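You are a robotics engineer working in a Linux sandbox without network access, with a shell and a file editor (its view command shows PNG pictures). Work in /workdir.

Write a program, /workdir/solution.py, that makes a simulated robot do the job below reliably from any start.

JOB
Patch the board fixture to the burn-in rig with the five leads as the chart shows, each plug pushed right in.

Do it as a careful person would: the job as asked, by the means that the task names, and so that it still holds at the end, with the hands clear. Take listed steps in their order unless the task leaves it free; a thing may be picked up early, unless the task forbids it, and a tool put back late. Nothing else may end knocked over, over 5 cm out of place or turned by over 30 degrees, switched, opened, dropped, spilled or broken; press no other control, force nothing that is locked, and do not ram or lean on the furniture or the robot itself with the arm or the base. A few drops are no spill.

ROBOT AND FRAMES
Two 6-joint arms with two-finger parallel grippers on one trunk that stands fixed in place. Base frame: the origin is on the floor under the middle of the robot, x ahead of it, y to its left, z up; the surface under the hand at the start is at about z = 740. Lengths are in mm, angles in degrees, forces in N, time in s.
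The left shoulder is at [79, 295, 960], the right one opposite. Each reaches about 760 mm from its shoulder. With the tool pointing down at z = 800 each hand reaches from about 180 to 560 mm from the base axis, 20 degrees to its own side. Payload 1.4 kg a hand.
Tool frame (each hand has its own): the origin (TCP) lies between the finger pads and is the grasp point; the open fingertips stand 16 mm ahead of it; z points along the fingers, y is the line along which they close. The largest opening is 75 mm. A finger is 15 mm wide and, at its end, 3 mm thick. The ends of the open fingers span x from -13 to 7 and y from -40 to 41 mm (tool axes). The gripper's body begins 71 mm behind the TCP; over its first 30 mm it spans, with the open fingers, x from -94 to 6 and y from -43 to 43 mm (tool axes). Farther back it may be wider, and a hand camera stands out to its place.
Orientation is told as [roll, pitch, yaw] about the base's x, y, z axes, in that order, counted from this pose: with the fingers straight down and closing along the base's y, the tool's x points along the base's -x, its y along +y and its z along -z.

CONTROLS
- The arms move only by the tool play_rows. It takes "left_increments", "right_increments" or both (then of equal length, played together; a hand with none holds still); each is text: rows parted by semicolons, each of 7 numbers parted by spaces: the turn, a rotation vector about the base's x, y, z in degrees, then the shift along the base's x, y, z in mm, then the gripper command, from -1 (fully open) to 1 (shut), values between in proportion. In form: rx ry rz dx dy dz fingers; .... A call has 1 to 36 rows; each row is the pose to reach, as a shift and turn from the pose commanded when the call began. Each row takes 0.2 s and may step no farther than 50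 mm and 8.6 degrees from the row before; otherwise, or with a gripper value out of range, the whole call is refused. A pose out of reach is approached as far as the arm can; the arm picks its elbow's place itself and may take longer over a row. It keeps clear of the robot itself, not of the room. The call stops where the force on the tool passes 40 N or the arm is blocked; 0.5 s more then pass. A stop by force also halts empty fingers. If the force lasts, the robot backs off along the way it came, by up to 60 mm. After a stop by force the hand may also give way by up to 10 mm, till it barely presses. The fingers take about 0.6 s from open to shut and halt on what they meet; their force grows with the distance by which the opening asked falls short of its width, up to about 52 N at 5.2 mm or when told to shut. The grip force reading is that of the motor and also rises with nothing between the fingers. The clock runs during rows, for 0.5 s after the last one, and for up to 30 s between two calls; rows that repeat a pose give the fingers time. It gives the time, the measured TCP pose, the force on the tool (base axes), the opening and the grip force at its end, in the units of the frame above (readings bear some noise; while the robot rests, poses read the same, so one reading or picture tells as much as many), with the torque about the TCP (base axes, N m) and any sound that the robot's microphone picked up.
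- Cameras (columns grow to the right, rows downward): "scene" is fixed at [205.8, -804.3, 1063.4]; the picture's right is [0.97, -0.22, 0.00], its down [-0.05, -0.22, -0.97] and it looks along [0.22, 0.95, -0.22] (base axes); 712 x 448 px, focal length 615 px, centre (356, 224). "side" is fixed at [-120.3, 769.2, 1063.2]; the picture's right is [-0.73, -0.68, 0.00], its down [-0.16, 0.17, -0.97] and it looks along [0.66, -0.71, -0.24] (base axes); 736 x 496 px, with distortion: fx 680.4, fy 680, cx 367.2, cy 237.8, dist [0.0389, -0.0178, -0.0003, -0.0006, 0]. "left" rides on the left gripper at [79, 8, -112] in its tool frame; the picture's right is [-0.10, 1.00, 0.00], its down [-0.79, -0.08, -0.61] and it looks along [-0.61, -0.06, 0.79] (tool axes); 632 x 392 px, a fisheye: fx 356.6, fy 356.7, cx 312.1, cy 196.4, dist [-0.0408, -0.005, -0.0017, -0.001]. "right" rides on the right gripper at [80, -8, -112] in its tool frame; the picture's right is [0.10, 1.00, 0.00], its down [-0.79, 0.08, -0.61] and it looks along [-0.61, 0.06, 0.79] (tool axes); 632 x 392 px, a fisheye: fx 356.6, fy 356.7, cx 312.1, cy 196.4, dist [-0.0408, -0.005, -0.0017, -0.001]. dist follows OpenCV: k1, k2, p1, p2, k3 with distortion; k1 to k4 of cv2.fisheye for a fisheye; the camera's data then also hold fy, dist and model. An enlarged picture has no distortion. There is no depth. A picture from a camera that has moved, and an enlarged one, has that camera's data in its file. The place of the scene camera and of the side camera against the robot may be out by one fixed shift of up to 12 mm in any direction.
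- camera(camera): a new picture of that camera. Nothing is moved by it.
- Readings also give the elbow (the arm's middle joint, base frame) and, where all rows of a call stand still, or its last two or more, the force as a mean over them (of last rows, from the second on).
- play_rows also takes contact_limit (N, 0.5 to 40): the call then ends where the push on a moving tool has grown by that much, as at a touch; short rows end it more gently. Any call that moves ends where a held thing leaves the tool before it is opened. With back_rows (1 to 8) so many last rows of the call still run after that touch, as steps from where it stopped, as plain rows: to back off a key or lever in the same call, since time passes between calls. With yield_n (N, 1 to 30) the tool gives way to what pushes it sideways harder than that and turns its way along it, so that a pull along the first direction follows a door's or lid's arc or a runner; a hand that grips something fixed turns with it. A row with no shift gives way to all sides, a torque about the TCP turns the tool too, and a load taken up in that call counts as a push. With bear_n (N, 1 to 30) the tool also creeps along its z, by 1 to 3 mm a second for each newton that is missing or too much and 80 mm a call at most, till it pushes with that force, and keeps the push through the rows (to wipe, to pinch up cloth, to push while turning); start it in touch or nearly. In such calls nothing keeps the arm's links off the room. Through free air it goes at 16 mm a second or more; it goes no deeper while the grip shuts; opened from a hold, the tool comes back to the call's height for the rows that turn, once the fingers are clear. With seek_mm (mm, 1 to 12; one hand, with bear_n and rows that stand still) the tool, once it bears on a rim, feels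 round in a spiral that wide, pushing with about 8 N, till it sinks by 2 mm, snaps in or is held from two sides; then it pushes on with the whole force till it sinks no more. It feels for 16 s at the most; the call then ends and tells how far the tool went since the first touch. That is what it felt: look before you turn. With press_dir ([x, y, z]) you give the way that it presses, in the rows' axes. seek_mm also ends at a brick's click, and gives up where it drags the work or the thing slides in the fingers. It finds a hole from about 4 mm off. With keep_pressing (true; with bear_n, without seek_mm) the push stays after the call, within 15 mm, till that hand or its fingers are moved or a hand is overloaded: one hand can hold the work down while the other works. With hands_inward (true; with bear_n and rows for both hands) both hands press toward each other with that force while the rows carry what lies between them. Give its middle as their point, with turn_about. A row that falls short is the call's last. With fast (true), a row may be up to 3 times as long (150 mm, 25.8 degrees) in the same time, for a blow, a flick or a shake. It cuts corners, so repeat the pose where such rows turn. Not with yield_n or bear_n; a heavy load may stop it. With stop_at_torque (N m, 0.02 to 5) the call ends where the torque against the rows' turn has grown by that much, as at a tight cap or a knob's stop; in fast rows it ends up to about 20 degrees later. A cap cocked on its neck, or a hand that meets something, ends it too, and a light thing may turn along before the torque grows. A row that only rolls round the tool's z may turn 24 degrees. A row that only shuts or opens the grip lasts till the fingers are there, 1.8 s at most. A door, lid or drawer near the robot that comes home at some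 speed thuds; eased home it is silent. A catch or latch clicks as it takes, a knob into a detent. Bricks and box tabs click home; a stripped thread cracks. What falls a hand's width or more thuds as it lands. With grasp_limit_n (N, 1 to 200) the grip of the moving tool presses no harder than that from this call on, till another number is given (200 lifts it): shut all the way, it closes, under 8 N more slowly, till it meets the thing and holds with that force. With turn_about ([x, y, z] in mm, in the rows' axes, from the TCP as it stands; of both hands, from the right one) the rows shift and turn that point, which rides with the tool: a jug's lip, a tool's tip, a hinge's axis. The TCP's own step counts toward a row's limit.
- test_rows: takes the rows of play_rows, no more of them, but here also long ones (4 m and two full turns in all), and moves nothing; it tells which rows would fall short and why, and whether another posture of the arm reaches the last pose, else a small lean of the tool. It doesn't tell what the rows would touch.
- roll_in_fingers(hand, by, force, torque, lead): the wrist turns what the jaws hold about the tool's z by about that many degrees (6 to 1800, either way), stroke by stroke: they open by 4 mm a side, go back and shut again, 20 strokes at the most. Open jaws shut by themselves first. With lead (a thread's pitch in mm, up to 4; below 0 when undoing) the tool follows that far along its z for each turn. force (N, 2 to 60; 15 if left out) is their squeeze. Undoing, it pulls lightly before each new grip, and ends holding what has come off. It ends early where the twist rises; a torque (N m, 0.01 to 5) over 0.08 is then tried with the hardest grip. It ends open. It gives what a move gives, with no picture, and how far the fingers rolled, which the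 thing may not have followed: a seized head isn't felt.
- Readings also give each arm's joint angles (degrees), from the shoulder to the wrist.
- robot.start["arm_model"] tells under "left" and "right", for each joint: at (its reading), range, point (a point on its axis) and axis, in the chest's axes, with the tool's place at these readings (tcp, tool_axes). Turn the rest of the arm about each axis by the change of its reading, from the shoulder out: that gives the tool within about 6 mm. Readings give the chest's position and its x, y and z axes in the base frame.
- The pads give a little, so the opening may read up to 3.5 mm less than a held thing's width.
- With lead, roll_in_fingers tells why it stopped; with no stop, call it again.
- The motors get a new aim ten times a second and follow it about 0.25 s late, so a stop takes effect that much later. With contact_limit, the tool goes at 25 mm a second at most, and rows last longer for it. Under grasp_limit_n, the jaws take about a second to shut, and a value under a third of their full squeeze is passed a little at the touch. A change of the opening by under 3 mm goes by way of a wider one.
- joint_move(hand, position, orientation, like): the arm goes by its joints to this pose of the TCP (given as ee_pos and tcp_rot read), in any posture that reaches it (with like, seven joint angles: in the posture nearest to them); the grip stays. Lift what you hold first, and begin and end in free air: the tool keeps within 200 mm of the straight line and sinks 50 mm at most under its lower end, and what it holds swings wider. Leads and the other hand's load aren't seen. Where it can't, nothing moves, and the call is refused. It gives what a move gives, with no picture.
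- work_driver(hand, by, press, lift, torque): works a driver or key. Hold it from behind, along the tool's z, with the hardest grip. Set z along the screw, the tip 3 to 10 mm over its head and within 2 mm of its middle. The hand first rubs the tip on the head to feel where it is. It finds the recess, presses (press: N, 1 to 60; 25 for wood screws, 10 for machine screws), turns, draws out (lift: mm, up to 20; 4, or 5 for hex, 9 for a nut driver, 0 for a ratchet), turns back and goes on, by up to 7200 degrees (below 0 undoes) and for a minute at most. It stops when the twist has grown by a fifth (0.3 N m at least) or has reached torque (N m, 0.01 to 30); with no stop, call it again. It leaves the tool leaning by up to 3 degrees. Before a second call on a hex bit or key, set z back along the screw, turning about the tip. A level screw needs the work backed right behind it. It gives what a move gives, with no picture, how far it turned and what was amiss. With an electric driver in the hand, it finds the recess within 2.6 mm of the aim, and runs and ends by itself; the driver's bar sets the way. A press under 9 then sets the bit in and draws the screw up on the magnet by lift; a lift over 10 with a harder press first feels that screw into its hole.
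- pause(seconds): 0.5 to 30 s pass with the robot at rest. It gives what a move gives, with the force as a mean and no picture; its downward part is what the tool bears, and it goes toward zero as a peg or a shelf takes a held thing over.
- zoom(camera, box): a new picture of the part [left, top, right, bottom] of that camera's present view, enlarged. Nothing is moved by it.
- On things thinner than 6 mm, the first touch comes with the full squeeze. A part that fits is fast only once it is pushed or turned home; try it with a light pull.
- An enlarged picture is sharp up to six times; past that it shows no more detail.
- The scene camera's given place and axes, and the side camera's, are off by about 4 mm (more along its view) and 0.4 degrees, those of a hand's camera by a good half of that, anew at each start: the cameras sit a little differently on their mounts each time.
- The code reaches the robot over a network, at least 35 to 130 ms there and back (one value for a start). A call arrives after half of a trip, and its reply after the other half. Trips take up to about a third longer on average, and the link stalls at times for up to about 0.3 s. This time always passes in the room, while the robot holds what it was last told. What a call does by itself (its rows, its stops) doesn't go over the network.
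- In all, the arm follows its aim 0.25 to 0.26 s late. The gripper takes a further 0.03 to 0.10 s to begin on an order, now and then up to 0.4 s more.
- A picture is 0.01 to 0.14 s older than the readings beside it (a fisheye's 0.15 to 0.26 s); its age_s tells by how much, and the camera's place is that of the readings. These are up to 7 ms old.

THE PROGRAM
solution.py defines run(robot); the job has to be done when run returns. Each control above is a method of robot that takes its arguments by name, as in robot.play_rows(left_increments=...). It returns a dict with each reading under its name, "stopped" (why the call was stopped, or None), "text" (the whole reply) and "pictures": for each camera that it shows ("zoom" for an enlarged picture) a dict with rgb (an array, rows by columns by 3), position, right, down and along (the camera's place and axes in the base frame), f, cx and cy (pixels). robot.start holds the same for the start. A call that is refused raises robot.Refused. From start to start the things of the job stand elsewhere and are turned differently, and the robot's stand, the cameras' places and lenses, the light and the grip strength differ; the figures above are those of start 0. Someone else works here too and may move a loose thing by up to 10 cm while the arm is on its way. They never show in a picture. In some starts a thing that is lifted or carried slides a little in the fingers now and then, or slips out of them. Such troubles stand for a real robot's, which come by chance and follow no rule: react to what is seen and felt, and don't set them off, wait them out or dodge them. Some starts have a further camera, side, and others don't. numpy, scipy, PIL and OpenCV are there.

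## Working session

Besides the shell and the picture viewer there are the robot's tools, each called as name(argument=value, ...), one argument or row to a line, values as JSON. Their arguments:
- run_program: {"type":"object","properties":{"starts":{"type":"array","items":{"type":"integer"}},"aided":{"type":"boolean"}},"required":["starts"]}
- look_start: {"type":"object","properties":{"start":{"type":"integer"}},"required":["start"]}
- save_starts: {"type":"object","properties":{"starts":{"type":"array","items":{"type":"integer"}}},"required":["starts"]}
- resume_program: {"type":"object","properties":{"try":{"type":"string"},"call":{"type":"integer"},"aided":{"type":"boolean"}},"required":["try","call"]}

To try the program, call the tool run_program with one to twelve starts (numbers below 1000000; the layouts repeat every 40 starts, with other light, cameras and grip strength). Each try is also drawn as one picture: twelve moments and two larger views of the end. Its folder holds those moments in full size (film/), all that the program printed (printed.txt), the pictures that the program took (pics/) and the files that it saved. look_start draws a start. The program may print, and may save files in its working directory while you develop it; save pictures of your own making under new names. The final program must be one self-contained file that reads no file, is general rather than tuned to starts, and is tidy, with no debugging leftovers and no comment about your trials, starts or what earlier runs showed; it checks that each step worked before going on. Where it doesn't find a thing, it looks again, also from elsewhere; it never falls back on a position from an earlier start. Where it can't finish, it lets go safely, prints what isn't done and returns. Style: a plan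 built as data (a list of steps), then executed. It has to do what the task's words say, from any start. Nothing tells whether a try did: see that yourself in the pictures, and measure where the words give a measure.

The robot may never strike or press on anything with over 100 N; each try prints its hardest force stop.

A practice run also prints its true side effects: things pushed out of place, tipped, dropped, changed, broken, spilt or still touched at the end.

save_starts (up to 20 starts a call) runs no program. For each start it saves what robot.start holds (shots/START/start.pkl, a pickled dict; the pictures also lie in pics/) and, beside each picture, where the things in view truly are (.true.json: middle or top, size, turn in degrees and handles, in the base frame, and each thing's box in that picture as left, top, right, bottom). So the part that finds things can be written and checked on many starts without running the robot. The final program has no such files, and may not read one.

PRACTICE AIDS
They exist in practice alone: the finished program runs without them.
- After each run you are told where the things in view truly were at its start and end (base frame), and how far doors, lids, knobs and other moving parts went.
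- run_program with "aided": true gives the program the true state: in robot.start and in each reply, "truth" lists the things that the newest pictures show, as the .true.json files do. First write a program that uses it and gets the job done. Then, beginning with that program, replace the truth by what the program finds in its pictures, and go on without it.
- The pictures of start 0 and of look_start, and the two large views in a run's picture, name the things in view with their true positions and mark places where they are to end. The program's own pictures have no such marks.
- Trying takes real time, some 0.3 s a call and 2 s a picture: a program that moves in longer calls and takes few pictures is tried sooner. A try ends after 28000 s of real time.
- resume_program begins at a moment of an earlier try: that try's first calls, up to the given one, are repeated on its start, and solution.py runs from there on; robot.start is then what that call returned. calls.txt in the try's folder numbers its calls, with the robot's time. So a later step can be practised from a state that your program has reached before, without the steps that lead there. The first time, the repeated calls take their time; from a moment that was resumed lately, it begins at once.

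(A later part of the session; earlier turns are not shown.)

```bash
cd /workdir; cat src/i_job.py src/j_run.py
```

```text
# ---------------------------------------------------------------- the steps of the job

# Views, for the left hand: yaw, dip, distance, the target's pixels aside and above, and roll.
PANEL_VIEWS = ((0, 58, 390, 140, 55, -70), (10, 56, 310, -120, 45, 55), (30, 48, 400, 0, 100, 0),
               (0, 58, 310, 120, 45, -65), (5, 50, 330, 0, 95, 0), (-25, 50, 320, 0, 95, -20),
               (45, 48, 320, -110, 95, 0), (15, 38, 320, 110, 95, 0))
HIGH_VIEWS = PANEL_VIEWS[0:3:2]     # these keep clear of seated leads
CHART_VIEWS = ((-15, 30, 500, 140, 75, -30), (-30, 20, 500, -170, 15, 30))
# Places of the left hand from which it searches the table: x, y, z, yaw and slant.
SEARCH_PLACES = ((380, 150, 1000, 90, -20), (400, 250, 1000, 90, -20), (260, 200, 1000, 0, 0),
                 (380, 400, 1000, -90, -20), (400, 100, 990, -90, -10), (520, 400, 970, -90, -20))
# Ways to take a lying plug, with their costs: the pin's angle to the fingers and the hand's lean to the side.
GRIPS = {(angle, lean): cost + (lean / 14) ** 2 for lean in range(-24, 25, 8)
         for angle, cost in ((SLANT, 0), (75, 2), (90, 2.2), (105, 2.6), (-90, 3), (-70, 3.4), (-110, 3.4))}
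# Where a plug may be laid anew: x, y and its heading.
SPOTS = list(itertools.product(range(260, 461, 40), range(-400, 401, 50), range(45, 316, 15)))
TAUT = 345.0    # from the bend of the cable at one plug to the middle of the other
# Headings of the hand that takes a hanging plug; the second one grips it square to the cable's own curl.
EASY_YAW, SQUARE_YAW = 55, 95
HANGING_SEARCHES = ((range(-8, 9, 4), (0,)), (range(-52, 53, 4), (-54, -38, -20, 0, 20, 38, 54)))


class Lead:
    """A line of the chart and how far the work on it has got."""

    def __init__(self, colour, rig_socket, fixture_socket):
        self.colour, self.sockets = colour, {"rig": rig_socket, "fixture": fixture_socket}
        self.seated = set()

    def open_ends(self):
        return [end for end in self.sockets if end not in self.seated]


class Job:
    """The steps. Each one does what is still missing of it, so any can be repeated after a trouble."""

    def __init__(self, robot):
        self.body = Body(robot)
        self.bench, self.arms = Bench(self.body), self.body.arms
        self.panels = {"rig": self.bench.rig, "fixture": self.bench.fixture}
        self.leads, self.hands = [], {}
        self.inspected = True   # whether the sockets have been looked over since the last plug went in
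        self.views = []     # the wide views of the table since the last search began
        self.missed = []    # the tool's poses at the grasps that have failed since the last good one
        # For each hand, a plug on the mat and a grip that it is known to reach.
        self.places = {arm: (lying([400, arm.side * 320, TABLE + Plug.HALF], -90 * arm.side), (SLANT, 0))
                       for arm in self.arms}

    def holders(self):
        return [arm for arm in self.arms if arm.plug]

    @staticmethod
    def parked(*arms):
        return {arm: Pose([230, arm.side * 370, 1030], slanted(0, 30)) for arm in arms}

    def park(self, *arms):
        self.body.travel(self.parked(*arms))

    def visit(self, arm, pose):
        """Takes the hand to a pose for a look, if it is within reach."""
        within = arm.room(pose) > 3
        if within:
            self.body.travel({arm: pose})
        return within

    # ---- getting to know the bench

    def panel_views(self, arm, viewpoints):
        """Pictures of the panels from those of the viewpoints that the hand reaches."""
        bench = self.bench
        for yaw, *view in viewpoints:
            area = bench.corners(10 if bench.count(arm) > 1 else 30) if bench.fixture.pose else None
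            middle = np.array([490, 15, FIXTURE_TOP]) if area is None else area.mean(0)
            if self.visit(arm, viewpoint(arm, middle, heading(middle - arm.points[0]) + arm.side * yaw, *view)):
                yield self.body.look(arm, area)
        self.park(arm)

    def survey(self):
        """Find the sockets"""
        body, bench = self.body, self.bench
        if self.hands:
            return
        for arm in self.arms:
            arm.opening = WIDE_OPEN
        self.park(*self.arms)
        for arm in self.arms:
            set_mount(arm, body.look(arm))
            arm.opening = 0
        for arm in self.arms * 2:
            if bench.count(arm) < 5:
                for view in self.panel_views(arm, PANEL_VIEWS):
                    bench.sight(arm, view)
        if min(map(bench.count, self.arms)) < 2:
            raise Trouble("the fixture and the rig were not found")
        self.hands = dict(zip(self.panels, sorted(self.arms, key=lambda a: -a.side * bench.fixture.pose.p[1])))

    def read(self):
        """Read the chart"""
        fixture = self.bench.fixture.pose
        if self.leads:
            return
        for shift, arm in itertools.product((0, 80, -80), self.arms):
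            middle = fixture.out([CHART_FOOT + 80, shift, 85])
            for yaw, *view in CHART_VIEWS:
                if self.visit(arm, viewpoint(arm, middle, heading(fixture.R[:, 0]) + arm.side * yaw, *view)):
                    reading = read_chart(self.body.look(arm), *self.bench.panels)
                    if reading:
                        lines, self.bench.chart = reading
                        # The hand at the rig works toward itself, so that no plug stands under it.
                        lines.sort(key=lambda line: self.hands["rig"].side * line[1])
                        self.leads = [Lead(*line) for line in lines]
                        return self.park(arm)
            self.park(arm)
        raise Trouble("the chart could not be read")

    # ---- picking a lead up

    def sight_lying(self, arm, plug, colour, reach, ends=(0,)):
        """A close look at a lying plug: its pose and how clear it is, or None if none of that colour is there."""
        view, fits = self.body.look(arm, plug.out(np.outer([-30 - reach, 30 + reach], UP))), []
        for dips, rolls in (((0,), (0,)), ((-26, -13, 0, 13, 26), (0, 30, 60))):
            poses = [view.pose.inverse() @ Pose(plug.p, rot((end + turn) * UP) @ plug.R @ rot([dip, 0, 0]) @ rot(roll * UP))
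                     for end, turn, dip, roll in itertools.product(ends, range(-9, 10, 3), dips, rolls)]
            poses = [Pose(pose.p + depth * unit(pose.p), pose.R) for pose in poses for depth in (0, -reach, reach)]
            pose, share, score = best_fit(view, poses, reach, (5, 5, 5, 1, 3, 1 + max(rolls) / 10))
            pin = view.pose.R @ pose.R[:, 2] * [1, 1, len(dips) > 1 or abs(plug.R[2, 2]) > 0.01]
            found = Pose(view.pose.out(pose.p), plug_axes(pin, UP))
            if share > 0.4 and share + score > 1 and plug_colour(view, view.pose.inverse() @ found) == colour:
                fits.append((found, share + score - 0.1 * (len(dips) > 1)))
                if share + score > 1.25:
                    break
        return max(fits, key=lambda fit: fit[1], default=None)

    def plugs_in_sight(self, arm, colour, known=None):
        """Up to two plugs of this colour; with a known one, only those near it."""
        self.views.append(self.body.look(arm))
        guesses = plug_guesses(self.views[-1], colour, self.bench, known and known.p)[:5] + [known]
        plugs = (self.sight_lying(arm, lying(guess.p, heading(guess.R[:, 2])), colour, 14, (0, 180))
                 for guess in guesses if guess)
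        return list(itertools.islice(filter(None, plugs), 2))

    def search(self, colour):
        """Looks from one place after another till a plug of this colour is seen that can be taken.

        One that lies on a box, among the seated leads, is taken only if there is no other.
        """
        self.views = []
        for highest, (x, y, z, yaw, slant), arm in itertools.product((TABLE, np.inf), SEARCH_PLACES, self.arms):
            arm.opening = 0
            self.body.travel({arm: Pose([x, arm.side * y, z], slanted(arm.side * yaw, slant)),
                              **self.parked(self.body.other(arm))})
            sights = [sight for sight in self.plugs_in_sight(arm, colour) if self.bench.height(sight[0].p) <= highest]
            choice = self.choose_grasp(sights, self.arms)
            if choice:
                if choice[0] is not arm:
                    self.park(arm)
                return choice
        raise Trouble(f"no {colour} plug was found within reach")

    def choose_grasp(self, plugs, arms):
        """The handiest way to take one of the plugs, as (arm, plug, grip); None if there is none."""
        options = []
        for arm, (plug, clearness), (grip, cost) in itertools.product(arms, plugs, GRIPS.items()):
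            tool, room = self.over(plug, grip, 0), self.room_at(arm, plug, grip)
            cost += 8 * max(1.3 - clearness, 0) + sum(1.5 * (norm(tool.p - miss.p) < 25) + (tool.distance(miss) < 60)
                                                      for miss in self.missed)
            cost += 5 * (self.bench.height(plug.p) > TABLE) - min(room, 18) / 12 - arm.side * plug.p[1] / 2000
            if room > 6:
                options.append((cost, len(options), arm, plug, grip))
        return min(options)[2:] if options else None

    def room_at(self, arm, plug, grip):
        """The room that the joints have left at a grasp; 0 if the hand would touch the boxes or the chart."""
        tool, bench = self.over(plug, grip, 0), self.bench
        points = tool.out(HAND_POINTS) + (max(bench.height(plug.p) + Plug.HALF, plug.p[2] - 6) - plug.p[2]) * UP
        if (points[:, 2] - bench.height(points, 12)).min() < 8 or bench.in_chart(points, 24).any():
            return 0
        return min(arm.room(tool), arm.room(self.over(plug, grip, 60)))

    @staticmethod
    def over(plug, grip, height):
        """The tool's pose this high over the grasp of a lying plug, such that the fingers don't hide the plug."""
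        (angle, lean), pin = grip, plug.R[:, 2]
        up = rot(lean * pin) @ UP
        back = min(0.9 * height, 55) if 0 < angle < 80 and height > 30 else 0
        return grasp(plug, np.sign(angle) * np.cross(pin, up), angle).moved(height * up - back * pin)

    def hover(self, arm, plug, grip):
        """Takes the hand high over a grasp, keeping the plug in view where the wrist cannot turn so far."""
        tool = self.over(plug, grip, 120)
        seen = tool.into(plug.p)
        for _ in range(4):
            axes = arm.true_tool(arm.roughly(tool) + arm.droop).R
            tool = Pose(plug.p - axes @ seen, axes)
        self.body.travel({arm: tool.moved(max(940 - tool.p[2], 0) * UP)}, {arm: tool})

    def pick(self, colour):
        """Finds a plug of this colour, grips it and lifts it a little. Gives the arm, where it lay and the grip."""
        body, (arm, plug, grip) = self.body, self.search(colour)
        arm.opening = 0
        try:
            for _ in range(3):
                self.hover(arm, plug, grip)
                before = self.over(plug, grip, 0)
                choice = self.choose_grasp(self.plugs_in_sight(arm, colour, plug), [arm])
                if not choice:
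                    raise Trouble(f"the {colour} plug is no longer there")
                _, plug, grip = choice
                if before.distance(self.over(plug, grip, 0)) < 100:
                    break
            arm.opening = 30
            body.travel({arm: self.over(plug, grip, 75)})
            plug = self.descend(arm, plug, grip, colour)
            body.creep(arm, self.over(plug, grip, -3))
            self.close_on(arm, arm.pose.inverse() @ plug)
        except Trouble:
            self.missed.append(self.over(plug, grip, 0))
            raise
        self.missed = []
        if self.bench.height(plug.p) == TABLE:
            self.places[arm] = plug, grip
        body.move(arm, self.over(plug, grip, 30), step=12)
        return arm, plug, grip

    def handier_place(self, arm, plug, grip):
        """A bare spot to which the hand can tow its plug pin first, and where a hand can take it with the right grip."""
        bench, height = self.bench, plug.p[2] + TABLE - self.bench.height(plug.p)
        places = [lying([x, y, height], yaw) for x, y, yaw in SPOTS]
        costs = 25 * clutter(self.views, np.array([place.p for place in places]))
        costs += [norm(unrot(place.R @ plug.R.T)) / 40 + norm(place.out(-50 * UP) - plug.p) / 80 for place in places]
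        for place in (places[k] for k in np.argsort(costs) if costs[k] < 11):
            way = [plug.toward(place, share).out(np.outer([-30, 30], UP)) for share in (0.7, 0.85, 1)]
            sprung = [Pose(place.p, rot(turn * UP) @ place.R) for turn in (0, -18, 18)]
            if (bench.height(np.vstack(way), 25).max() == TABLE
                    and any(all(self.room_at(taker, pose, (SLANT, 0)) > 8 for pose in sprung) for taker in self.arms)
                    and all(self.room_at(arm, plug.toward(place, share), grip) > 4 for share in (1, 0.7, 0.35))):
                return place
        return None

    def lay_handier(self, arm, plug, grip):
        """Lays a plug that could only be gripped askew so that it can be gripped well, if there is a way."""
        place = self.handier_place(arm, plug, grip)
        if place:
            self.body.move(arm, self.over(place, grip, 30), self.over(place, grip, 4), step=12)
            self.release(arm)

    def descend(self, arm, plug, grip, colour):
        """Brings the fingers just over a lying plug, following it if it is shifted meanwhile. Gives its pose."""
        for _ in range(3):
            self.body.move(arm, self.over(plug, grip, 45), step=15, settle=True)
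            sight = self.sight_lying(arm, plug, colour, 22)
            if not sight:
                raise Trouble(f"the {colour} plug is no longer there")
            plug = sight[0]
            self.body.move(arm, self.over(plug, grip, 20), step=8, settle=True)
            sight = self.sight_lying(arm, plug, colour, 7)
            if sight:
                return sight[0]
        return plug

    def close_on(self, arm, plug):
        """Grips the plug that lies at about this pose in the tool, and sees how it is held."""
        self.body.fingers(arm, 0)
        if not NARROWEST_HOLD < arm.width < 17:
            self.body.fingers(arm, 30)
            raise Trouble("the fingers missed the plug")
        view = self.body.look(arm, (arm.pose @ plug).out(np.outer([-38, 38], UP)))
        fits = (find_in_hand(arm, view, plug, reach) for reach in (6, 14))
        arm.plug = next((pose for pose, share, score in fits if share + score > 0.95), Pose(plug.p * [1, 0, 1], plug.R))

    def take_standing(self, arm, plug, looks, parts=None):
        """Closes in on a free plug from its x side, with a look before each move, and grips it."""
        for back, above, reach in looks:
            self.body.move(arm, self.before(plug, back, above), step=15, settle=True)
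            found, eye = self.sight_standing(arm, plug, reach, [((-4, 0, 4), (0,))], parts)
< truncated lines 276-321 >
...s = arm.reach(arm.pose.moved(8 * UP), arm.joints)
        self.body.play({arm: [arm.pushing(joints, arm.plug.p, force * UP) for force in range(16)]}, pressing=True)
        lead.seated.clear()
        self.body.move(arm, arm.pose.moved(70 * UP), step=15)

    def regrip(self, lead, end):
        """Takes hold of a plug that stands in its socket."""
        arm, yaw = self.hands[end], self.approach_yaw(lead, end)
        plug = Pose(self.panels[end].socket(lead.sockets[end]) + Plug.FRONT * UP, plug_axes(-UP, level(yaw + 90)))
        arm.opening = 26
        self.body.travel({arm: grasp(plug, level(yaw + 90)).moved(150 * UP - 70 * level(yaw))})
        self.take_standing(arm, plug, ((50, 35, 10), (25, 12, 6), (0, 0, 4)), Plug.ABOVE_PANEL)
        return arm

    # ---- getting both plugs into the hands

    @staticmethod
    def hanging_pose(arm):
        """The tool's pose for letting the lead hang in front of the other hand."""
        axes = slanted(-115 * arm.side, -20)
        axes = rot(-65 * arm.side * axes @ held_pose(SLANT).R[:, 2]) @ axes
        bow = axes @ (held_pose(SLANT).R[:, 2] - arm.plug.R[:, 2]) * 55
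        return Pose([350 - bow[0] / 2, arm.side * 110, 1200 - bow[2] / 2], axes)

    @staticmethod
    def hanging_end(tool, plug):
        """Where the free plug comes to hang."""
        return (tool @ plug).out(-60 * UP) + [15, 0, -317]

    def carrying(self, middle=0.0):
        return {arm: upright(held_pose(SLANT), np.array([370, middle + arm.side * 85, 1000]), -30 * arm.side)
                for arm in self.arms}

    def share(self, lead):
        """Take the plugs of the {} lead in both hands"""
        # A lead that last hung from the rig's hand arches away from the sockets that are still open.
        # From the other hand it tends to fall over them, where the next plugs would pinch it.
        more = any(other.open_ends() for other in self.leads if other is not lead)
        for turn in range(5):
            falls = more and turn < 3 and self.hands["fixture"].pose.p[2] > 1100
            if lead.seated or all(map(holds_well, self.arms)) and not falls:
                return
            top = max(self.holders(), key=lambda arm: (holds_well(arm), arm is self.hands["rig"]))
            self.hang(top)
            self.take_hanging(top, SQUARE_YAW if more and top is self.hands["fixture"] else EASY_YAW)
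        raise Trouble("the plugs could not be taken properly")

    @staticmethod
    def facing(point, yaw):
        """The tool's pose for a look at a hanging plug."""
        return Pose(point - 125 * level(yaw) + 60 * UP, slanted(yaw, SLANT))

    def stretching(self, top):
        """Poses at which the other hand holds its plug in line with the cable, slack and taut, and near plumb."""
        low, options = self.body.other(top), []
        angle, root = held_angle(low), (self.hanging_pose(top) @ top.plug).out(-35 * UP)
        for yaw, more in itertools.product(range(60, 111, 10), (5, 15, 25)):
            across = level(yaw * top.side + 90)
            axes = plug_axes(rot((max(abs(angle) - 60, 0) + more) * across) @ -UP, across)
            poses = [grasp(Pose(root + length * axes[:, 2], axes), np.sign(angle) * across, angle)
                     for length in (TAUT - 55, TAUT)]
            options.append((min(20, *map(low.room, poses)) - more / 4 - yaw / 100, poses))
        return max(options, key=lambda option: option[0])[1]

    def hang(self, top):
        """Lets the lead hang from this hand alone. A bend stays in the cable, so it is drawn straight first."""
        body, low, hang = self.body, self.body.other(top), self.hanging_pose(top)
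        ready = self.facing(self.hanging_end(hang, top.plug), 95 * top.side).moved([-30, -top.side * 70, 30])
        if low.plug:
            slack, taut = self.stretching(top)
            body.together(self.carrying())
            body.travel({top: hang, low: slack})
            body.move(low, taut, step=8)
            body.fingers(low, 50)
            body.travel({low: taut.moved(-70 * taut.R[:, 2])}, {low: ready.moved([0, -top.side * 60, 40])})
        else:
            # The free plug trails along in front of the fixture and comes down from above the seated leads.
            aside = np.clip(top.side * top.pose.p[1] - 60, 0, 150)
            if top.pose.p[2] < 1030:
                body.travel({top: Pose([310 + aside / 2, top.side * (110 + 1.3 * aside), 1030], slanted(0, 10))})
            body.travel({top: hang.moved([aside / 5, top.side * max(aside, 100), 50]), low: ready})
            body.move(top, hang, step=15)

    def take_hanging(self, top, liked):
        """Takes the free plug; if it hangs aslant toward the hand, the lead is turned first."""
        low, middle, turned = self.body.other(top), self.hanging_end(top.pose, top.plug), 0
        poses = {turn: swung(top.aimed, np.r_[0, 0, 0, turn * UP], middle) for turn in range(0, -61 * top.side, -20 * top.side)}
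        turns = [turn for turn in poses if turn == 0 or top.room(poses[turn]) > 6]
        for last in (False, False, True):
            middle, pin = self.find_hanging(low, middle)
            pins = {turn: rot(0.8 * (turn - turned) * UP) @ pin for turn in turns}
            best = max(turns, key=lambda turn: self.choose_side(low, middle, pins[turn], liked)[0] - abs(turn - turned) / 10)
            if last or best == turned:
                break
            self.body.move(top, poses[best])
            turned = best
        worth, plug = self.choose_side(low, middle, pin, liked)
        if worth < 0:
            raise Trouble("the plug hangs out of reach")
        if norm(unrot(self.before(plug, 0, 0).R @ low.pose.R.T)) > 30:
            self.body.travel({low: self.before(plug, 100, 50)})
        self.take_standing(low, plug, ((55, 25, 16), (25, 8, 6), (0, 0, 4)))

    def find_hanging(self, arm, middle):
        """The middle and the pin's direction of a plug that hangs about here, from two looks that agree."""
        arm.opening, sights = 30, []
        for yaw in (95, 50, 72, 28, 105):
            self.body.travel({arm: self.facing(middle, -yaw * arm.side)})
            self.body.call("pause", seconds=1.5)
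            with contextlib.suppress(Trouble):
                sights.append(self.sight_standing(arm, Pose(middle, plug_axes(-UP, level(0))), 40, HANGING_SEARCHES))
            for pair in itertools.combinations(sights, 2):
                if agree(*pair):
                    return seen_middle(pair), seen_axis(sum(plug.R[:, 2] for plug, _ in pair), pair)
        raise Trouble("the hanging plug was not found")

    def choose_side(self, arm, middle, pin, liked):
        """How handy the best side of a hanging plug is (below 0: not at all), and the plug's pose with x toward it.

        The gripper's body has to keep off the cable, or it pushes the plug away.
        """
        cable, options = np.linspace(middle - 45 * pin, middle + 200 * UP - 15 * pin, 40), []
        for yaw in range(15, 104, 8):
            plug = Pose(middle, plug_axes(pin, level(90 - yaw * arm.side)))
            tools = self.before(plug, 0, 0), self.before(plug, 55, 25)
            outside = np.maximum(np.abs(tools[0].into(cable) - [-44, 0, -154]) - [50, 46, 83], 0)
            gap, lowest = np.linalg.norm(outside, axis=1).min(), tools[0].out(HAND_POINTS)[:, 2].min()
            worth = min(gap - 2, 12, lowest - 815, *(3 * (arm.room(tool) - 6) for tool in tools))
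            options.append((worth - abs(yaw - liked) / 20, plug))
        return max(options, key=lambda option: option[0])

    # ---- plugging in

    def approach_yaw(self, lead, end):
        """The heading of the hand at a socket: from its own side, as its reach allows."""
        arm, socket = self.hands[end], self.panels[end].socket(lead.sockets[end])
        yaws = [heading(self.bench.fixture.pose.R[:, 0]) - arm.side * turn
                for turn in ((45, 38, 30) if end == "rig" else (20, 28, 36, 45))]
        return max(yaws, key=lambda yaw: min(15, *(arm.room(upright(held_pose(SLANT), socket + z * UP, yaw))
                                                   for z in (-18, 60))))

    def waiting(self, lead, height):
        """Where the fixture's hand keeps its plug while the other hand is at the rig."""
        arm, fixture = self.hands["fixture"], self.bench.fixture.pose
        across = fixture.into(self.bench.rig.socket(lead.sockets["rig"]))[1] + arm.side * 60
        return upright(held_pose(SLANT), fixture.out([-45, across, height]), self.approach_yaw(lead, "fixture"))

    def check_grip(self, arm):
        """Has the other hand look from the side how the plug leans in the fingers, which their own camera can't tell."""
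        plug = arm.pose @ arm.plug
        with contextlib.suppress(Trouble):
            sight = self.sight_standing(self.body.other(arm), plug, 16, [(range(-20, 21, 4), (0,))], Plug.FORE)
            pin = arm.pose.R.T @ seen_axis(plug.R[:, 2], [sight])
            turn = heading(pin[::-2]) - held_angle(arm)
            if abs(turn) > 4:
                arm.plug = Pose(arm.plug.p, rot([0, turn, 0]) @ arm.plug.R)
        if not holds_well(arm):
            raise Trouble("the plug has turned in the fingers")

    def connect_rig(self, lead):
        """Plug the {} lead into the rig"""
        if "rig" not in lead.seated:
            arm, socket = self.hands["rig"], self.bench.rig.socket(lead.sockets["rig"])
            self.body.together(self.carrying((socket[1] + self.waiting(lead, 0).p[1]) / 6))
            for holder in self.arms:
                self.check_grip(holder)
            self.body.together(*({arm: upright(arm.plug, socket + height * UP, self.approach_yaw(lead, "rig")),
                                  self.hands["fixture"]: self.waiting(lead, height)} for height in (165, 48)))
            self.seat(lead, "rig")

    def connect_fixture(self, lead):
        """Plug the {} lead into the fixture"""
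        if "fixture" not in lead.seated:
            arm, panel = self.hands["fixture"], self.bench.fixture
            before = panel.socket(lead.sockets["fixture"]) + panel.pose.R @ [-45, 0, 50]
            self.body.move(arm, upright(arm.plug, before, self.approach_yaw(lead, "fixture")))
            self.seat(lead, "fixture")

    def seat(self, lead, end):
        arm = self.hands[end]
        Insertion(self.body, arm, self.panels[end], lead.sockets[end], self.approach_yaw(lead, end)).run()
        lead.seated.add(end)
        self.inspected = False
        self.release(arm)

    def inspect(self):
        """Check that no plug has come out again"""
        if self.inspected:
            return
        bare = {end: np.zeros(panel.count) for end, panel in self.panels.items()}
        for arm in self.arms:
            arm.opening = 0
            for view in self.panel_views(arm, HIGH_VIEWS):
                if track(view, self.bench.panels, 10)[0] > 0.5:
                    for end, panel in self.panels.items():
                        bare[end] += panel.bareness(view) > 0.85
        for lead in self.leads:
            lead.seated = {end for end in lead.seated if bare[end][lead.sockets[end]] < 2}
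        self.inspected = True

    # ---- letting go

    def release(self, arm):
        self.body.play({arm: [arm.reach(arm.pose, arm.joints)] * 3})
        self.body.fingers(arm, 26)
        self.withdraw(arm)

    def withdraw(self, arm):
        """Backs an empty hand out along its fingers and parks it, going under a raised hand and over the boxes."""
        tool = arm.aimed
        if tool.p[2] < 915:
            self.body.move(arm, tool.moved(-45 * tool.R[:, 2]), step=12)
        if self.body.other(arm).pose.p[2] > 1100 and arm.side * tool.p[1] < 200:
            self.body.travel({arm: Pose([300, arm.side * 230, 950], slanted(-60 * arm.side, SLANT))})
        elif tool.p[2] < 860:
            self.body.travel({arm: tool.moved(-105 * tool.R[:, 2] + 60 * UP)})
        self.park(arm)

    def recover(self):
        """Brings about a state from which the steps can go on."""
        for arm in self.arms:
            with contextlib.suppress(Trouble):
                if not arm.plug:
                    self.body.fingers(arm, max(arm.opening, 26))    # they may have shut on the cable
                    self.withdraw(arm)
                elif arm.pose.p[2] < 860:
                    self.body.travel({arm: arm.aimed.moved(45 * UP)})
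        self.body.find_aims()

    def put_down(self, lead):
        """Put down what is still held of the {} lead"""
        for arm in self.holders():
            if lead.seated:
                low = upright(held_pose(SLANT), self.bench.fixture.pose.out([-40, 0, 12]), -20 * arm.side)
                self.body.travel({arm: low.moved(80 * UP)}, {arm: low})
            elif len(self.holders()) == 2:
                self.body.together(self.carrying())
            else:
                plug, grip = self.places[arm]
                low, behind = self.over(plug, grip, 20), -level(heading(plug.R[:, 2]))
                stations = [low.moved(height * (UP + 0.4 * behind)) for height in (320, 200, 100, 40)]
                self.body.travel({arm: Pose([330, plug.p[1], 1160], slanted(0, 50))},
                                 *({arm: pose} for pose in stations if arm.room(pose) > 0))
                self.body.move(arm, low, step=12)
            self.release(arm)

    def let_go(self, lead):
        """Let go of the {} lead"""
        for arm in self.holders():
            self.release(arm)
# ---------------------------------------------------------------- the plan

def execute(job, plan):
    """Runs a plan: a list of (steps, their arguments, attempts). After a trouble the steps begin again."""
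    for steps, arguments, attempts in plan:
        for _ in range(attempts):
            try:
                for step in steps:
                    step(*arguments)
                break
            except Trouble as trouble:
                print(step.__doc__.format(*(lead.colour for lead in arguments)) + ":", trouble)
                with contextlib.suppress(Trouble):
                    job.recover()


def patching_plan(job):
    """A lead that resists is laid down and taken up afresh, and once more after all the others."""
    patch, plan = (job.fetch, job.share, job.connect_rig, job.connect_fixture), []
    for rounds in (3, 2):
        for lead in job.leads:
            plan += rounds * [(patch, (lead,), 4), ((job.put_down,), (lead,), 2), ((job.let_go,), (lead,), 2)]
        plan.append(((job.inspect,), (), 2))
    return plan


def run(robot):
    job = Job(robot)
    execute(job, [((job.survey, job.read), (), 3)])
    execute(job, patching_plan(job))
    missing = [f"the {lead.colour} lead's plug at the {end}" for lead in job.leads for end in lead.open_ends()]
    if missing or not job.leads:
        print("Not done:", ", ".join(missing) or "no lead is patched")
    else:
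        print("All leads are patched as the chart shows.")
```

```bash
cd /workdir; sed -n 250,310p src/i_job.py; cat src/h_insert.py
```

```text
            self.body.move(arm, self.over(plug, grip, 45), step=15, settle=True)
            sight = self.sight_lying(arm, plug, colour, 22)
            if not sight:
                raise Trouble(f"the {colour} plug is no longer there")
            plug = sight[0]
            self.body.move(arm, self.over(plug, grip, 20), step=8, settle=True)
            sight = self.sight_lying(arm, plug, colour, 7)
            if sight:
                return sight[0]
        return plug

    def close_on(self, arm, plug):
        """Grips the plug that lies at about this pose in the tool, and sees how it is held."""
        self.body.fingers(arm, 0)
        if not NARROWEST_HOLD < arm.width < 17:
            self.body.fingers(arm, 30)
            raise Trouble("the fingers missed the plug")
        view = self.body.look(arm, (arm.pose @ plug).out(np.outer([-38, 38], UP)))
        fits = (find_in_hand(arm, view, plug, reach) for reach in (6, 14))
        arm.plug = next((pose for pose, share, score in fits if share + score > 0.95), Pose(plug.p * [1, 0, 1], plug.R))

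    def take_standing(self, arm, plug, looks, parts=None):
        """Closes in on a free plug from its x side, with a look before each move, and grips it."""
        for back, above, reach in looks:
            self.body.move(arm, self.before(plug, back, above), step=15, settle=True)
            found, eye = self.sight_standing(arm, plug, reach, [((-4, 0, 4), (0,))], parts)
            plug = Pose(found.p, plug_axes(seen_axis(plug.R[:, 2], [(found, eye)]), plug.R[:, 1]))
        self.close_on(arm, arm.pose.inverse() @ plug)

    @staticmethod
    def before(plug, back, above):
        return plug @ Pose([back, 0, -above]) @ held_pose(SLANT).inverse()

    def sight_standing(self, arm, plug, reach, searches, parts=None):
        """A close look at a free plug: its pose, and the place of the camera.

        The searches, as turns in the picture and out of it, are tried till one gives a clear match.
        """
        view = self.body.look(arm, plug.out(np.outer([-32 - reach, 32 + reach], UP)))
        guess, fits = view.pose.inverse() @ plug, []
        ray, aside = unit(guess.p), unit(np.cross(guess.p, guess.R[:, 2]))
        for turns, dips in searches:
            poses = [Pose(guess.p + depth * min(0.7 * reach, 16) * ray,
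                          rot(turn * ray) @ rot(dip * aside) @ guess.R @ rot([0, 0, roll]))
                     for turn, dip, depth, roll in itertools.product(turns, dips, (-1, 0, 1), (0, 30, 60))]
            fits.append(best_fit(view, poses, reach, (5, 5, 5, 2, 2, 10), parts))
            pose, share, score = max(fits, key=lambda fit: fit[1] + fit[2])
            if share + score > 1.4:
                break
        if share + score < 0.95 + reach / 150:
            raise Trouble("the plug is not where it should be")
        return view.pose @ pose, view.pose.p

    def fetch(self, lead):
        """Pick up the {} lead"""
        if not lead.seated:
            for last in (False, False, True):
                if not self.holders():
                    arm, plug, grip = self.pick(lead.colour)
                    if not (last or holds_well(arm)):
                        self.lay_handier(arm, plug, grip)
# ---------------------------------------------------------------- holding and plugging in

SLANT = 55.0    # between the fingers and a plug that is held for plugging in


def held_pose(angle):
    """The place in the tool for a plug whose pin makes this angle with the fingers."""
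    return Pose([-0.5, 0, 10 + 0.13 * abs(90 - abs(angle))], rot([0, angle, 0]))


def held_angle(arm):
    return float(np.degrees(np.arctan2(arm.plug.R[0, 2], arm.plug.R[2, 2])))


def holds_well(arm):
    """Whether the hand holds a plug so that it can push it right in."""
    if not arm.plug or arm.misses > 1:
        return False
    corner = arm.plug.into([6, 0, 16])
    return -15 < held_angle(arm) - SLANT < 9 and -6 < corner[2] < Plug.FRONT - 1 and abs(corner[0]) < 14


def grasp(plug, across, angle=SLANT):
    """The tool's pose for taking a plug with the fingers closing along across."""
    return Pose(plug.p, plug_axes(plug.R[:, 2], across)) @ held_pose(angle).inverse()


def upright(plug, tip, yaw):
    """The tool's pose at which a plug held thus points straight down with its tip here."""
    axes = slanted(yaw, SLANT)
    axes = rot(np.degrees(np.cross(axes @ plug.R[:, 2], -UP))) @ axes
    return Pose(tip - axes @ plug.out(Plug.TIP * UP), axes)


def find_in_hand(arm, view, guess, reach):
    """The pose in the tool of the plug between the fingers, the share of it that was found and its score."""
    middle, axes = guess.p * [1, 0, 1], plug_axes(guess.R[:, 2] * [1, 0, 1], np.array([0, 1.0, 0]))
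    twist = max(0.0, np.degrees(np.arcsin(min(1, (arm.width + 1.05) / 16.97))) - 45)
    poses = [arm.mount.inverse() @ Pose(middle + depth * unit(middle - arm.mount.p), axes @ rot(roll * UP))
             for depth in (-4, 0, 4) for roll in (twist, -twist)]
    pose, share, score = best_fit(view, poses, reach, (3, 3, 3, 2, 0.7, 2), Plug.ENDS)
    return arm.mount @ pose, share, score


class Insertion:
    """Guides a held plug into a socket by the hand's camera.

    The camera tells the tip's distance only roughly, so the tip is set down short of the hole
    and drawn lightly along the line of sight till it drops in.
    """

    STEPS, IN_HOLE, PINCHING, HOME = 17, -2.1, -10.6, -13.0
    # The pin's way for raking a cable aside: toward the other row of sockets, and along its own.
    RAKE = np.array([[-24, 0], [-8, 8], [0, 13], [20, 13], [40, 30], [20, 13], [0, 13], [-2, 4]])
    # Where each sweep ends, ahead of the socket and beside it, and the force on the tip.
    SWEEPS = ((8, 0, 1), (-5, 0, 1.3), (10, 0.9, 1), (-7, -0.9, 1.3), (12, 0, 1.6), (-9, 1.7, 1.3),
              (12, -1.7, 1.3), (-11, 0, 1.6), (14, 0, 2))

    def __init__(self, body, arm, panel, index, yaw):
        self.body, self.arm, self.panel, self.socket = body, arm, panel, panel.socket(index)
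        self.axes, self.slack, self.tracked = rot([0, 0, yaw]), None, False
        self.goal = upright(arm.plug, self.socket, yaw)

    def follow_plug(self, view, parts):
        """Keeps up with the plug's place in the fingers."""
        arm = self.arm
        pose, share = fit_plug(view, arm.mount.inverse() @ arm.plug, (1, 1, 1, 1, 0.3, 2), parts)
        arm.plug = arm.mount @ pose
        if share < 0.6 and parts == Plug.ENDS:
            other, better, _ = find_in_hand(arm, view, arm.plug, 12)
            if better > max(share + 0.1, 0.5):
                arm.plug = other
                if not holds_well(arm):
                    raise Trouble("the plug has slid in the fingers")

    def measure(self, in_hole=False):
        """Where the tip is from the socket's mouth: ahead, beside and above. Renews the goal."""
        arm, beside = self.arm, 45 * self.axes[:, 1]
        view = self.body.look(arm, [(arm.pose @ arm.plug).out(-36 * UP), self.socket - 8 * UP,
                                    self.socket + beside, self.socket - beside])
        self.follow_plug(view, Plug.IN_SOCKET if in_hole else Plug.ENDS)
        told, held = view.pose, arm.mount.inverse() @ arm.plug
        guess = told @ (self.slack or Pose())
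        starts, fits = [(guess, 3), (guess, 10)], []
        if in_hole:
            miss = (guess @ held).out(Plug.TIP * UP) - self.socket
            starts[1:] = [(guess.moved(depth * UP - miss), 1) for depth in (-14, -11, -8)]
        for view.pose, reach in starts:
            share = track(view, [self.panel], reach, (reach + 1, 4, reach + 1, 0.5, 0.5, 0.5), min(reach, 2))[0]
            fits.append((share, told.inverse() @ view.pose))
            if share > 0.5 and not in_hole:
                break
        share, slack = max(fits, key=lambda fit: fit[0])
        self.tracked = share > 0.5
        if self.tracked:
            self.slack = slack
        if not self.slack:
            raise Trouble("the socket is not in sight")
        plug = told @ self.slack @ held
        miss = plug.out(Plug.TIP * UP) - self.socket
        self.goal = swung(arm.pose, np.r_[-miss, np.degrees(np.cross(plug.R[:, 2], -UP))],
                          (arm.pose @ arm.plug).out(Plug.TIP * UP))
        return miss @ self.axes

    def stroke(self, start, end, forces):
        """Takes the tip from one place to another while it presses down with these forces."""
        arm, path = self.arm, []
        for place, force in zip(np.linspace(start, end, len(forces)), forces):
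            joints = arm.reach(self.goal.moved(self.axes @ place), arm.aim)
            path.append(arm.pushing(joints, arm.plug.out(Plug.TIP * UP), -force * UP))
        self.body.play({arm: self.body.shaken(path, 0.9) + path[-1:] * 2}, pressing=True)

    def approach(self, place):
        self.body.move(self.arm, *(self.goal.moved(self.axes @ place + z * UP) for z in (45, 16)), settle=True)
        self.measure()

    def rake(self, side):
        """Comes down outside any loop of cable that lies round the socket, and pushes it aside with the pin."""
        way = self.panel.inward * np.c_[self.RAKE * [1, side], np.zeros(len(self.RAKE))] @ self.panel.pose.R.T @ self.axes
        self.approach(way[0])
        way = [way[0] + 16 * UP, *(way + 3 * UP)]
        path = self.body.line(self.arm, *(self.goal.moved(self.axes @ place) for place in way), step=5)
        self.body.play({self.arm: self.body.shaken(path, 0.9)}, pressing=True)
        return way[-1]

    def find_hole(self, start):
        """Sets the tip down and sweeps till it drops in. Gives where it then is."""
        place = np.array([-1.0, 0, -2])
        self.stroke(start, place, np.clip(np.linspace(-2, 1, self.STEPS), 0, 1))
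        tip = self.measure()
        for ahead, beside, force in self.SWEEPS:
            if tip[2] < self.IN_HOLE:
                break
            start, place = place, np.array([ahead, np.clip(place[1] + 0.7 * (beside - tip[1]), -5, 5), -2])
            self.stroke(start, place, [force + (tip[2] > 1)] * self.STEPS)
            tip = self.measure()
        return tip

    def push_home(self, tip, wary):
        """Pushes ever harder till the plug snaps in, and tells whether it is right down.

        A wary push ends early where a cable may lie between the plug and the panel.
        """
        for force in (6, 8, 11, 14, 18, 22):
            home = [*tip[:2], -16]
            self.stroke(tip, home, [force] * 10)
            if "snap" in self.body.heard:
                self.stroke(home, home, [force + 3] * 4)
                break
            tip = self.measure(in_hole=True)
            if tip[2] > 2 * self.IN_HOLE or wary and force > 8 and tip[2] < self.PINCHING:
                break
        self.stroke(home, home, [2] * 6)
        depth = self.measure(in_hole=True)[2]
        return depth < self.HOME if self.tracked else "snap" in self.body.heard and force < 14

    def run(self):
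        for side, wary in ((0, True), (self.arm.side, True), (-self.arm.side, False)):
            self.body.heard = ""
            if side:
                tip = self.find_hole(self.rake(side))
            else:
                self.approach(np.zeros(3))
                tip = self.find_hole(np.array([-1.0, 0, 11]))
            if tip[2] < self.IN_HOLE and self.push_home(tip, wary):
                return
            self.stroke(tip * [1, 1, 0], tip * [1, 1, 0] + 20 * UP, np.linspace(0, -2 - 12 * ("snap" in self.body.heard), 8))
        self.arm.misses += 1
        raise Trouble("the plug did not go in")
```

```bash
cd /workdir; diff dev/src_044/i_job.py src/i_job.py; cat dev/t_arch.py; ls runs/050_start43 runs/049_start43
```

```text
6a7
> HIGH_VIEWS = PANEL_VIEWS[0:3:2]     # these keep clear of seated leads
16a18,19
> # Headings of the hand that takes a hanging plug; the second one grips it square to the cable's own curl.
> EASY_YAW, SQUARE_YAW = 55, 95
38a42
>         self.inspected = True   # whether the sockets have been looked over since the last plug went in
41c45
<         # For each hand, a lying plug and a grip that it is known to reach.
---
>         # For each hand, a plug on the mat and a grip that it is known to reach.
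63a68,77
>     def panel_views(self, arm, viewpoints):
>         """Pictures of the panels from those of the viewpoints that the hand reaches."""
>         bench = self.bench
>         for yaw, *view in viewpoints:
>             area = bench.corners(10 if bench.count(arm) > 1 else 30) if bench.fixture.pose else None
>             middle = np.array([490, 15, FIXTURE_TOP]) if area is None else area.mean(0)
>             if self.visit(arm, viewpoint(arm, middle, heading(middle - arm.points[0]) + arm.side * yaw, *view)):
>                 yield self.body.look(arm, area)
>         self.park(arm)
> 
77,82c91,92
<                 for yaw, *view in PANEL_VIEWS:
<                     area = bench.corners(10 if bench.count(arm) > 1 else 30) if bench.fixture.pose else None
<                     middle = np.array([490, 15, FIXTURE_TOP]) if area is None else area.mean(0)
<                     if self.visit(arm, viewpoint(arm, middle, heading(middle - arm.points[0]) + arm.side * yaw, *view)):
<                         bench.sight(arm, body.look(arm, area))
<                 self.park(arm)
---
>                 for view in self.panel_views(arm, PANEL_VIEWS):
>                     bench.sight(arm, view)
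133c143,146
<         """Looks from one place after another till a plug of this colour is seen that can be taken."""
---
>         """Looks from one place after another till a plug of this colour is seen that can be taken.
> 
>         One that lies on a box, among the seated leads, is taken only if there is no other.
>         """
135c148
<         for (x, y, z, yaw, slant), arm in itertools.product(SEARCH_PLACES, self.arms):
---
>         for highest, (x, y, z, yaw, slant), arm in itertools.product((TABLE, np.inf), SEARCH_PLACES, self.arms):
139c152,153
<             choice = self.choose_grasp(self.plugs_in_sight(arm, colour), self.arms)
---
>             sights = [sight for sight in self.plugs_in_sight(arm, colour) if self.bench.height(sight[0].p) <= highest]
>             choice = self.choose_grasp(sights, self.arms)
152a167
>             cost += 5 * (self.bench.height(plug.p) > TABLE) - min(room, 18) / 12 - arm.side * plug.p[1] / 2000
154c169
<                 options.append((cost - min(room, 18) / 12 - arm.side * plug.p[1] / 2000, len(options), arm, plug, grip))
---
>                 options.append((cost, len(options), arm, plug, grip))
183c198
<         """Finds a plug of this colour, grips it and lifts it a little. Gives the arm."""
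---
>         """Finds a plug of this colour, grips it and lifts it a little. Gives the arm, where it lay and the grip."""
204c219,221
<         self.missed, self.places[arm] = [], (plug, grip)
---
>         self.missed = []
>         if self.bench.height(plug.p) == TABLE:
>             self.places[arm] = plug, grip
206c223
<         return arm
---
>         return arm, plug, grip
223c240
<     def lay_handier(self, arm):
---
>     def lay_handier(self, arm, plug, grip):
225d241
<         plug, grip = self.places[arm]
292c308
<                     arm = self.pick(lead.colour)
---
>                     arm, plug, grip = self.pick(lead.colour)
294c310
<                         self.lay_handier(arm)
---
>                         self.lay_handier(arm, plug, grip)
340,341c356,361
<         for _ in range(4):
<             if lead.seated or all(map(holds_well, self.arms)):
---
>         # A lead that last hung from the rig's hand arches away from the sockets that are still open.
>         # From the other hand it tends to fall over them, where the next plugs would pinch it.
>         more = any(other.open_ends() for other in self.leads if other is not lead)
>         for turn in range(5):
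>             falls = more and turn < 3 and self.hands["fixture"].pose.p[2] > 1100
>             if lead.seated or all(map(holds_well, self.arms)) and not falls:
343c363
<             top = max(self.holders(), key=holds_well)
---
>             top = max(self.holders(), key=lambda arm: (holds_well(arm), arm is self.hands["rig"]))
345c365
<             self.take_hanging(top)
---
>             self.take_hanging(top, SQUARE_YAW if more and top is self.hands["fixture"] else EASY_YAW)
384c404
<     def take_hanging(self, top):
---
>     def take_hanging(self, top, liked):
391,392c411,412
<             best = max(turns, key=lambda turn: self.choose_side(low, middle, rot(0.8 * (turn - turned) * UP) @ pin)[0]
<                        - abs(turn - turned) / 10)
---
>             pins = {turn: rot(0.8 * (turn - turned) * UP) @ pin for turn in turns}
>             best = max(turns, key=lambda turn: self.choose_side(low, middle, pins[turn], liked)[0] - abs(turn - turned) / 10)
397c417
<         worth, plug = self.choose_side(low, middle, pin)
---
>         worth, plug = self.choose_side(low, middle, pin, liked)
417c437
<     def choose_side(self, arm, middle, pin):
---
>     def choose_side(self, arm, middle, pin, liked):
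429c449
<             options.append((worth - abs(yaw - 55) / 20, plug))
---
>             options.append((worth - abs(yaw - liked) / 20, plug))
482a503
>         self.inspected = False
484a506,520
>     def inspect(self):
>         """Check that no plug has come out again"""
>         if self.inspected:
>             return
>         bare = {end: np.zeros(panel.count) for end, panel in self.panels.items()}
>         for arm in self.arms:
>             arm.opening = 0
>             for view in self.panel_views(arm, HIGH_VIEWS):
>                 if track(view, self.bench.panels, 10)[0] > 0.5:
>                     for end, panel in self.panels.items():
>                         bare[end] += panel.bareness(view) > 0.85
>         for lead in self.leads:
>             lead.seated = {end for end in lead.seated if bare[end][lead.sockets[end]] < 2}
>         self.inspected = True
> 
507a544
>                     self.body.fingers(arm, max(arm.opening, 26))    # they may have shut on the cable
525c562
<                 self.body.travel({arm: Pose([330, arm.side * 200, 1120], slanted(0, 30))},
---
>                 self.body.travel({arm: Pose([330, plug.p[1], 1160], slanted(0, 50))},
from ld import *
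import re
rows=[]
for run in sorted(sum((glob.glob('../runs/%s*'%a) for a in sys.argv[1:]),[])):
    run=run.split('/')[-1]; st,log,pics=loadrun(run); N=[e[1] for e in log if e[0]=='pic']
    L=open('../runs/%s/notes.txt'%run).read().split('\n'); S={}; col=None
    for l in L:
        m=re.match(r' *(\d+) (CONNECT_\w+|SHARE|FETCH) (\w+)',l)
        if m: col=m[3]; stage=m[2]; S.setdefault(col,{})
        m=re.match(r' *(\d+)  held (\w+)',l)
        if m and stage=='SHARE': S[col]['low']=m[2]
        m=re.match(r' *(\d+)   tip',l)
        if m: S[col].setdefault(stage,[]).append(int(m[1]))
        m=re.match(r' *(\d+)  side left',l)
        if m: S[col]['carry']=int(m[1])
    for col,s in S.items():
        if 'CONNECT_FIXTURE' not in s: continue
        def state(n):
            T=pics[N.index(n)]['truth']; pl=[np.array(t['centre']) for t in T if t['name']==col+' plug']; ld=[t for t in T if t['name']==col+' lead']
            if len(pl)<2 or not ld: return None
            c=np.array(ld[0]['centre']); d=(pl[0]-pl[1])*[1,1,0]; d*=np.sign(d[0] if n!=s['carry'] else d[1]); nrm=np.cross([0,0,1],d/np.linalg.norm(d)); m=(pl[0]+pl[1])/2
            return (c-m)@nrm,c[2]-m[2]
        later=[k for k,p in zip(N,pics) if k>s['CONNECT_FIXTURE'][-1]]
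        def first(ns): return next((x for x in map(state,ns) if x),(np.nan,np.nan))
        righ=pics[N.index(s['CONNECT_RIG'][0])]['cam']
        rows.append((righ,col,*first([s['carry']]),*first(s['CONNECT_RIG'][::-1]),*first(s['CONNECT_FIXTURE']),*first(later),*first(later[::-1]),run,'top=rig' if s.get('low',righ)!=righ else 'top=fix'))
rows.sort(key=lambda r:(r[0],r[1],r[8]))
for r in rows: print('%s %-6s carry %4.0f %3.0f | rig %4.0f %3.0f | over %4.0f %3.0f | done %4.0f %3.0f | end %4.0f %3.0f'%(r[0][0],*r[1:12]),*r[12:])
runs/049_start43:
calls.txt
ck.pkl
film
film.png
log.pkl
notes.txt
pics
printed.txt
solution.py

runs/050_start43:
calls.txt
ck.pkl
film
film.png
log.pkl
notes.txt
pics
printed.txt
solution.py
```

```bash
cd /workdir; ls runs/050_start43/film; cat runs/050_start43/notes.txt | cut -c1-170 | head -120; cat dev/x_taut.py
```

```text
00_0s.png
01_30s.png
02_53s.png
03_86s.png
04_107s.png
05_149s.png
06_181s.png
07_231s.png
08_279s.png
09_358s.png
10_420s.png
11_497s.png
 116 SURVEY
 116 fix [460.   73.5 771.2] 0.7 [7, 5]
 116 chart [('white', 0, 1), ('yellow', 2, 3), ('blue', 3, 0), ('black', 4, 2), ('red', 6, 4)] [664.3 -14.6 740.2] -2
 116 FETCH white
 116 SHARE white
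 116 HANG
 122  standing 40 [363.4 -64.3 874.9] [ 5.  -9.1 -8.4] tilt [2.6 1.8] sh0.70 sc0.66 T:whi [-6.4 11.3  4.1] t3
 125  standing 40 [371.6 -59.3 877.9] [13.1 -4.1 -5.4] tilt [-0.7 -0.3] sh0.76 sc0.67 T:whi [-14.6   6.3   1.1] t3
 126  take yaw -95 tilt 4 az -60
 128  standing 16 [364.1 -52.  879.3] [-1.   0.7  0.5] tilt [ 1.7 -4.2] sh0.90 sc0.76 T:whi [-7.1 -1.  -0.3] t3
 130  standing 6 [363.8 -51.3 879.4] [-0.3  0.6  0.1] tilt [ 1.6 -4.5] sh0.92 sc0.76 T:whi [-6.8 -1.7 -0.4] t3
 132  standing 4 [361.3 -52.7 879.9] [-2.5 -1.4  0.5] tilt [ 1.6 -3.9] sh0.75 sc0.65 T:whi [-6.3 -1.3 -0.9] t3
 134  held left 11.1 [-3.6 -0.3 18.8] a55 s-0 r1 from [-2.  -1.5 16.3] a55 s-0 r0 sh0.75 sc0.67
 134 HANG
 142  standing 40 [347.8  61.2 875.1] [ -8.8   5.3 -11. ] tilt [20.  2.] sh0.78 sc0.71 T:whi [ -3.8 -10.2   3.9] t21
 145  standing 40 [352.6  56.4 878.5] [-4.   0.5 -7.6] tilt [16.8 11. ] sh0.78 sc0.61 T:whi [-8.6 -5.4  0.5] t21
 146  take yaw 87 tilt 21 az 34
 148  standing 16 [351.   55.1 878.6] [1.4 1.9 0.1] tilt [17.3 13.4] sh0.86 sc0.67 T:whi [-7.  -4.1  0.4] t21
 150  standing 6 [350.6  57.2 879.5] [-0.5  2.1  0.9] tilt [17.2 11.9] sh0.84 sc0.73 T:whi [-6.6 -6.2 -0.5] t21
 152  standing 4 [350.9  56.3 879.5] [ 0.3 -0.9  0. ] tilt [17.4 12.4] sh0.82 sc0.70 T:whi [-6.9 -5.3 -0.5] t21
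 154  held right 11.1 [-0.3  0.3 15.4] a55 s0 r-1 from [-0.4 -0.4 13.8] a55 s-0 r0 sh0.80 sc0.73
 154 CONNECT_RIG white
 156  standing 16 [ 377.2   64.1 1011.5] [ 2.8  1.5 -8.9] tilt [-5.   3.7] sh0.85 sc0.79 T:whi [-10.2  -7.1  10.5] t5
 156  side left [-3.6 -0.3 18.8] a55 s-0 r1 seen [59.3] sh0.85 sc0.79 pin [-4.5  4.5] T:whi [-7.3 -5.6  1.6] t5
 157  standing 16 [ 371.8 -103.7 1017.3] [ 3.  -0.8  2.1] tilt [-0.4 -1.4] sh0.83 sc0.80 T:whi [-13.8  -0.3  -1.3] t1
 157  side right [-0.3  0.3 15.4] a55 s0 r-1 seen [55.4] sh0.83 sc0.80 pin [-0.8 -0.3] T:whi [-10.8  -1.1   0.8] t1
 160   tip [-1.   2.4 14.9] tr0.75 ps0.78 [-3.3 -0.1 18.4] a59 s0 r1 F [-0.1 -0.7 -0.3] T:whi [-5.9 -3.6 28.8] t1
 162   tip [-3.3  0.5 -0.8] tr0.68 ps0.93 [-3.2 -0.  18.1] a59 s0 r-0 F [-0.6  0.   1.6] T:whi [-8.9 -3.6 12.8] t1
 164   tip [-1.1  0.2 -4. ] tr0.66 ps0.78 [-3.2 -0.1 18.2] a59 s-0 r-0 F [-7.3 -0.6  3. ] T:whi [-7.9 -4.6  9.8] t1
 166   tip [-1.9  0.6 -9.2] tr0.56 ps0.90 [-3.2 -0.  18.2] a59 s-0 r-0 F [-2.2  0.1  8.9] T:whi [-7.9 -4.6  4.8] t1
 167   STOP None [('heard', 'snap')]
 168   STOP stopped in row 10 (left hand): the arm was blocked; the commanded pose is now the measured one []
 170   tip [ -1.5   0.9 -12.5] tr0.44 ps0.77 [-2.8 -0.1 17.9] a59 s-0 r-0 F [-0.8  0.9  4.5] T:whi [-7.9 -4.6 -0.2] t1
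 175 CONNECT_FIXTURE white
 178   tip [-1.3  1.4 13.5] tr0.83 ps0.82 [-0.2  0.4 15.7] a55 s1 r-1 F [-0.8 -0.2  0.3] T:whi [-10.5  -3.5  28.8] t0
 180   tip [-3.5 -0.4 -0.8] tr0.76 ps0.75 [ 0.8  0.3 14.6] a55 s0 r-1 F [-1.9 -0.5  2.4] T:whi [-10.5  -5.5  14.8] t1
 182   tip [ 0.1 -0.1 -4.4] tr0.77 ps0.60 [ 0.8  0.3 14. ] a55 s0 r-0 F [-2.9  0.6  3.4] T:whi [-6.5 -3.5 10.8] t2
 184   tip [  0.3   0.1 -10.8] tr0.72 ps0.60 [ 1.5  0.3 13.8] a55 s1 r-0 F [-4.3 -0.8  9.6] T:whi [-7.5 -3.5  4.8] t1
 185   STOP None [('heard', 'snap')]
 188   tip [ -0.6  -0.2 -14.4] tr0.59 ps0.97 [ 1.2  0.2 13.8] a55 s0 r-0 F [-2.5  0.1  3.8] T:whi [-7.5 -3.5  0.8] t1
_f=Body.fingers
def _fi(s,arm,o):
    if o==50:
        t=arm.aimed; pin=(t@arm.plug).R[:,2]
        for k in range(1,7): s.move(arm,t.moved(7*k*pin),step=8); note('     aimed +%d'%(7*k),'got %.1f'%((arm.pose.p-t.p)@pin),'F %.1f'%(arm.force@pin))
    _f(s,arm,o)
Body.fingers=_fi
hook(Job,'choose_side',before=lambda j,a,m,p:(note('HANGS',m,p,tnear(m)),0 if not j.holders()[0].side==1 else (_ for _ in ()).throw(Halt())))
```

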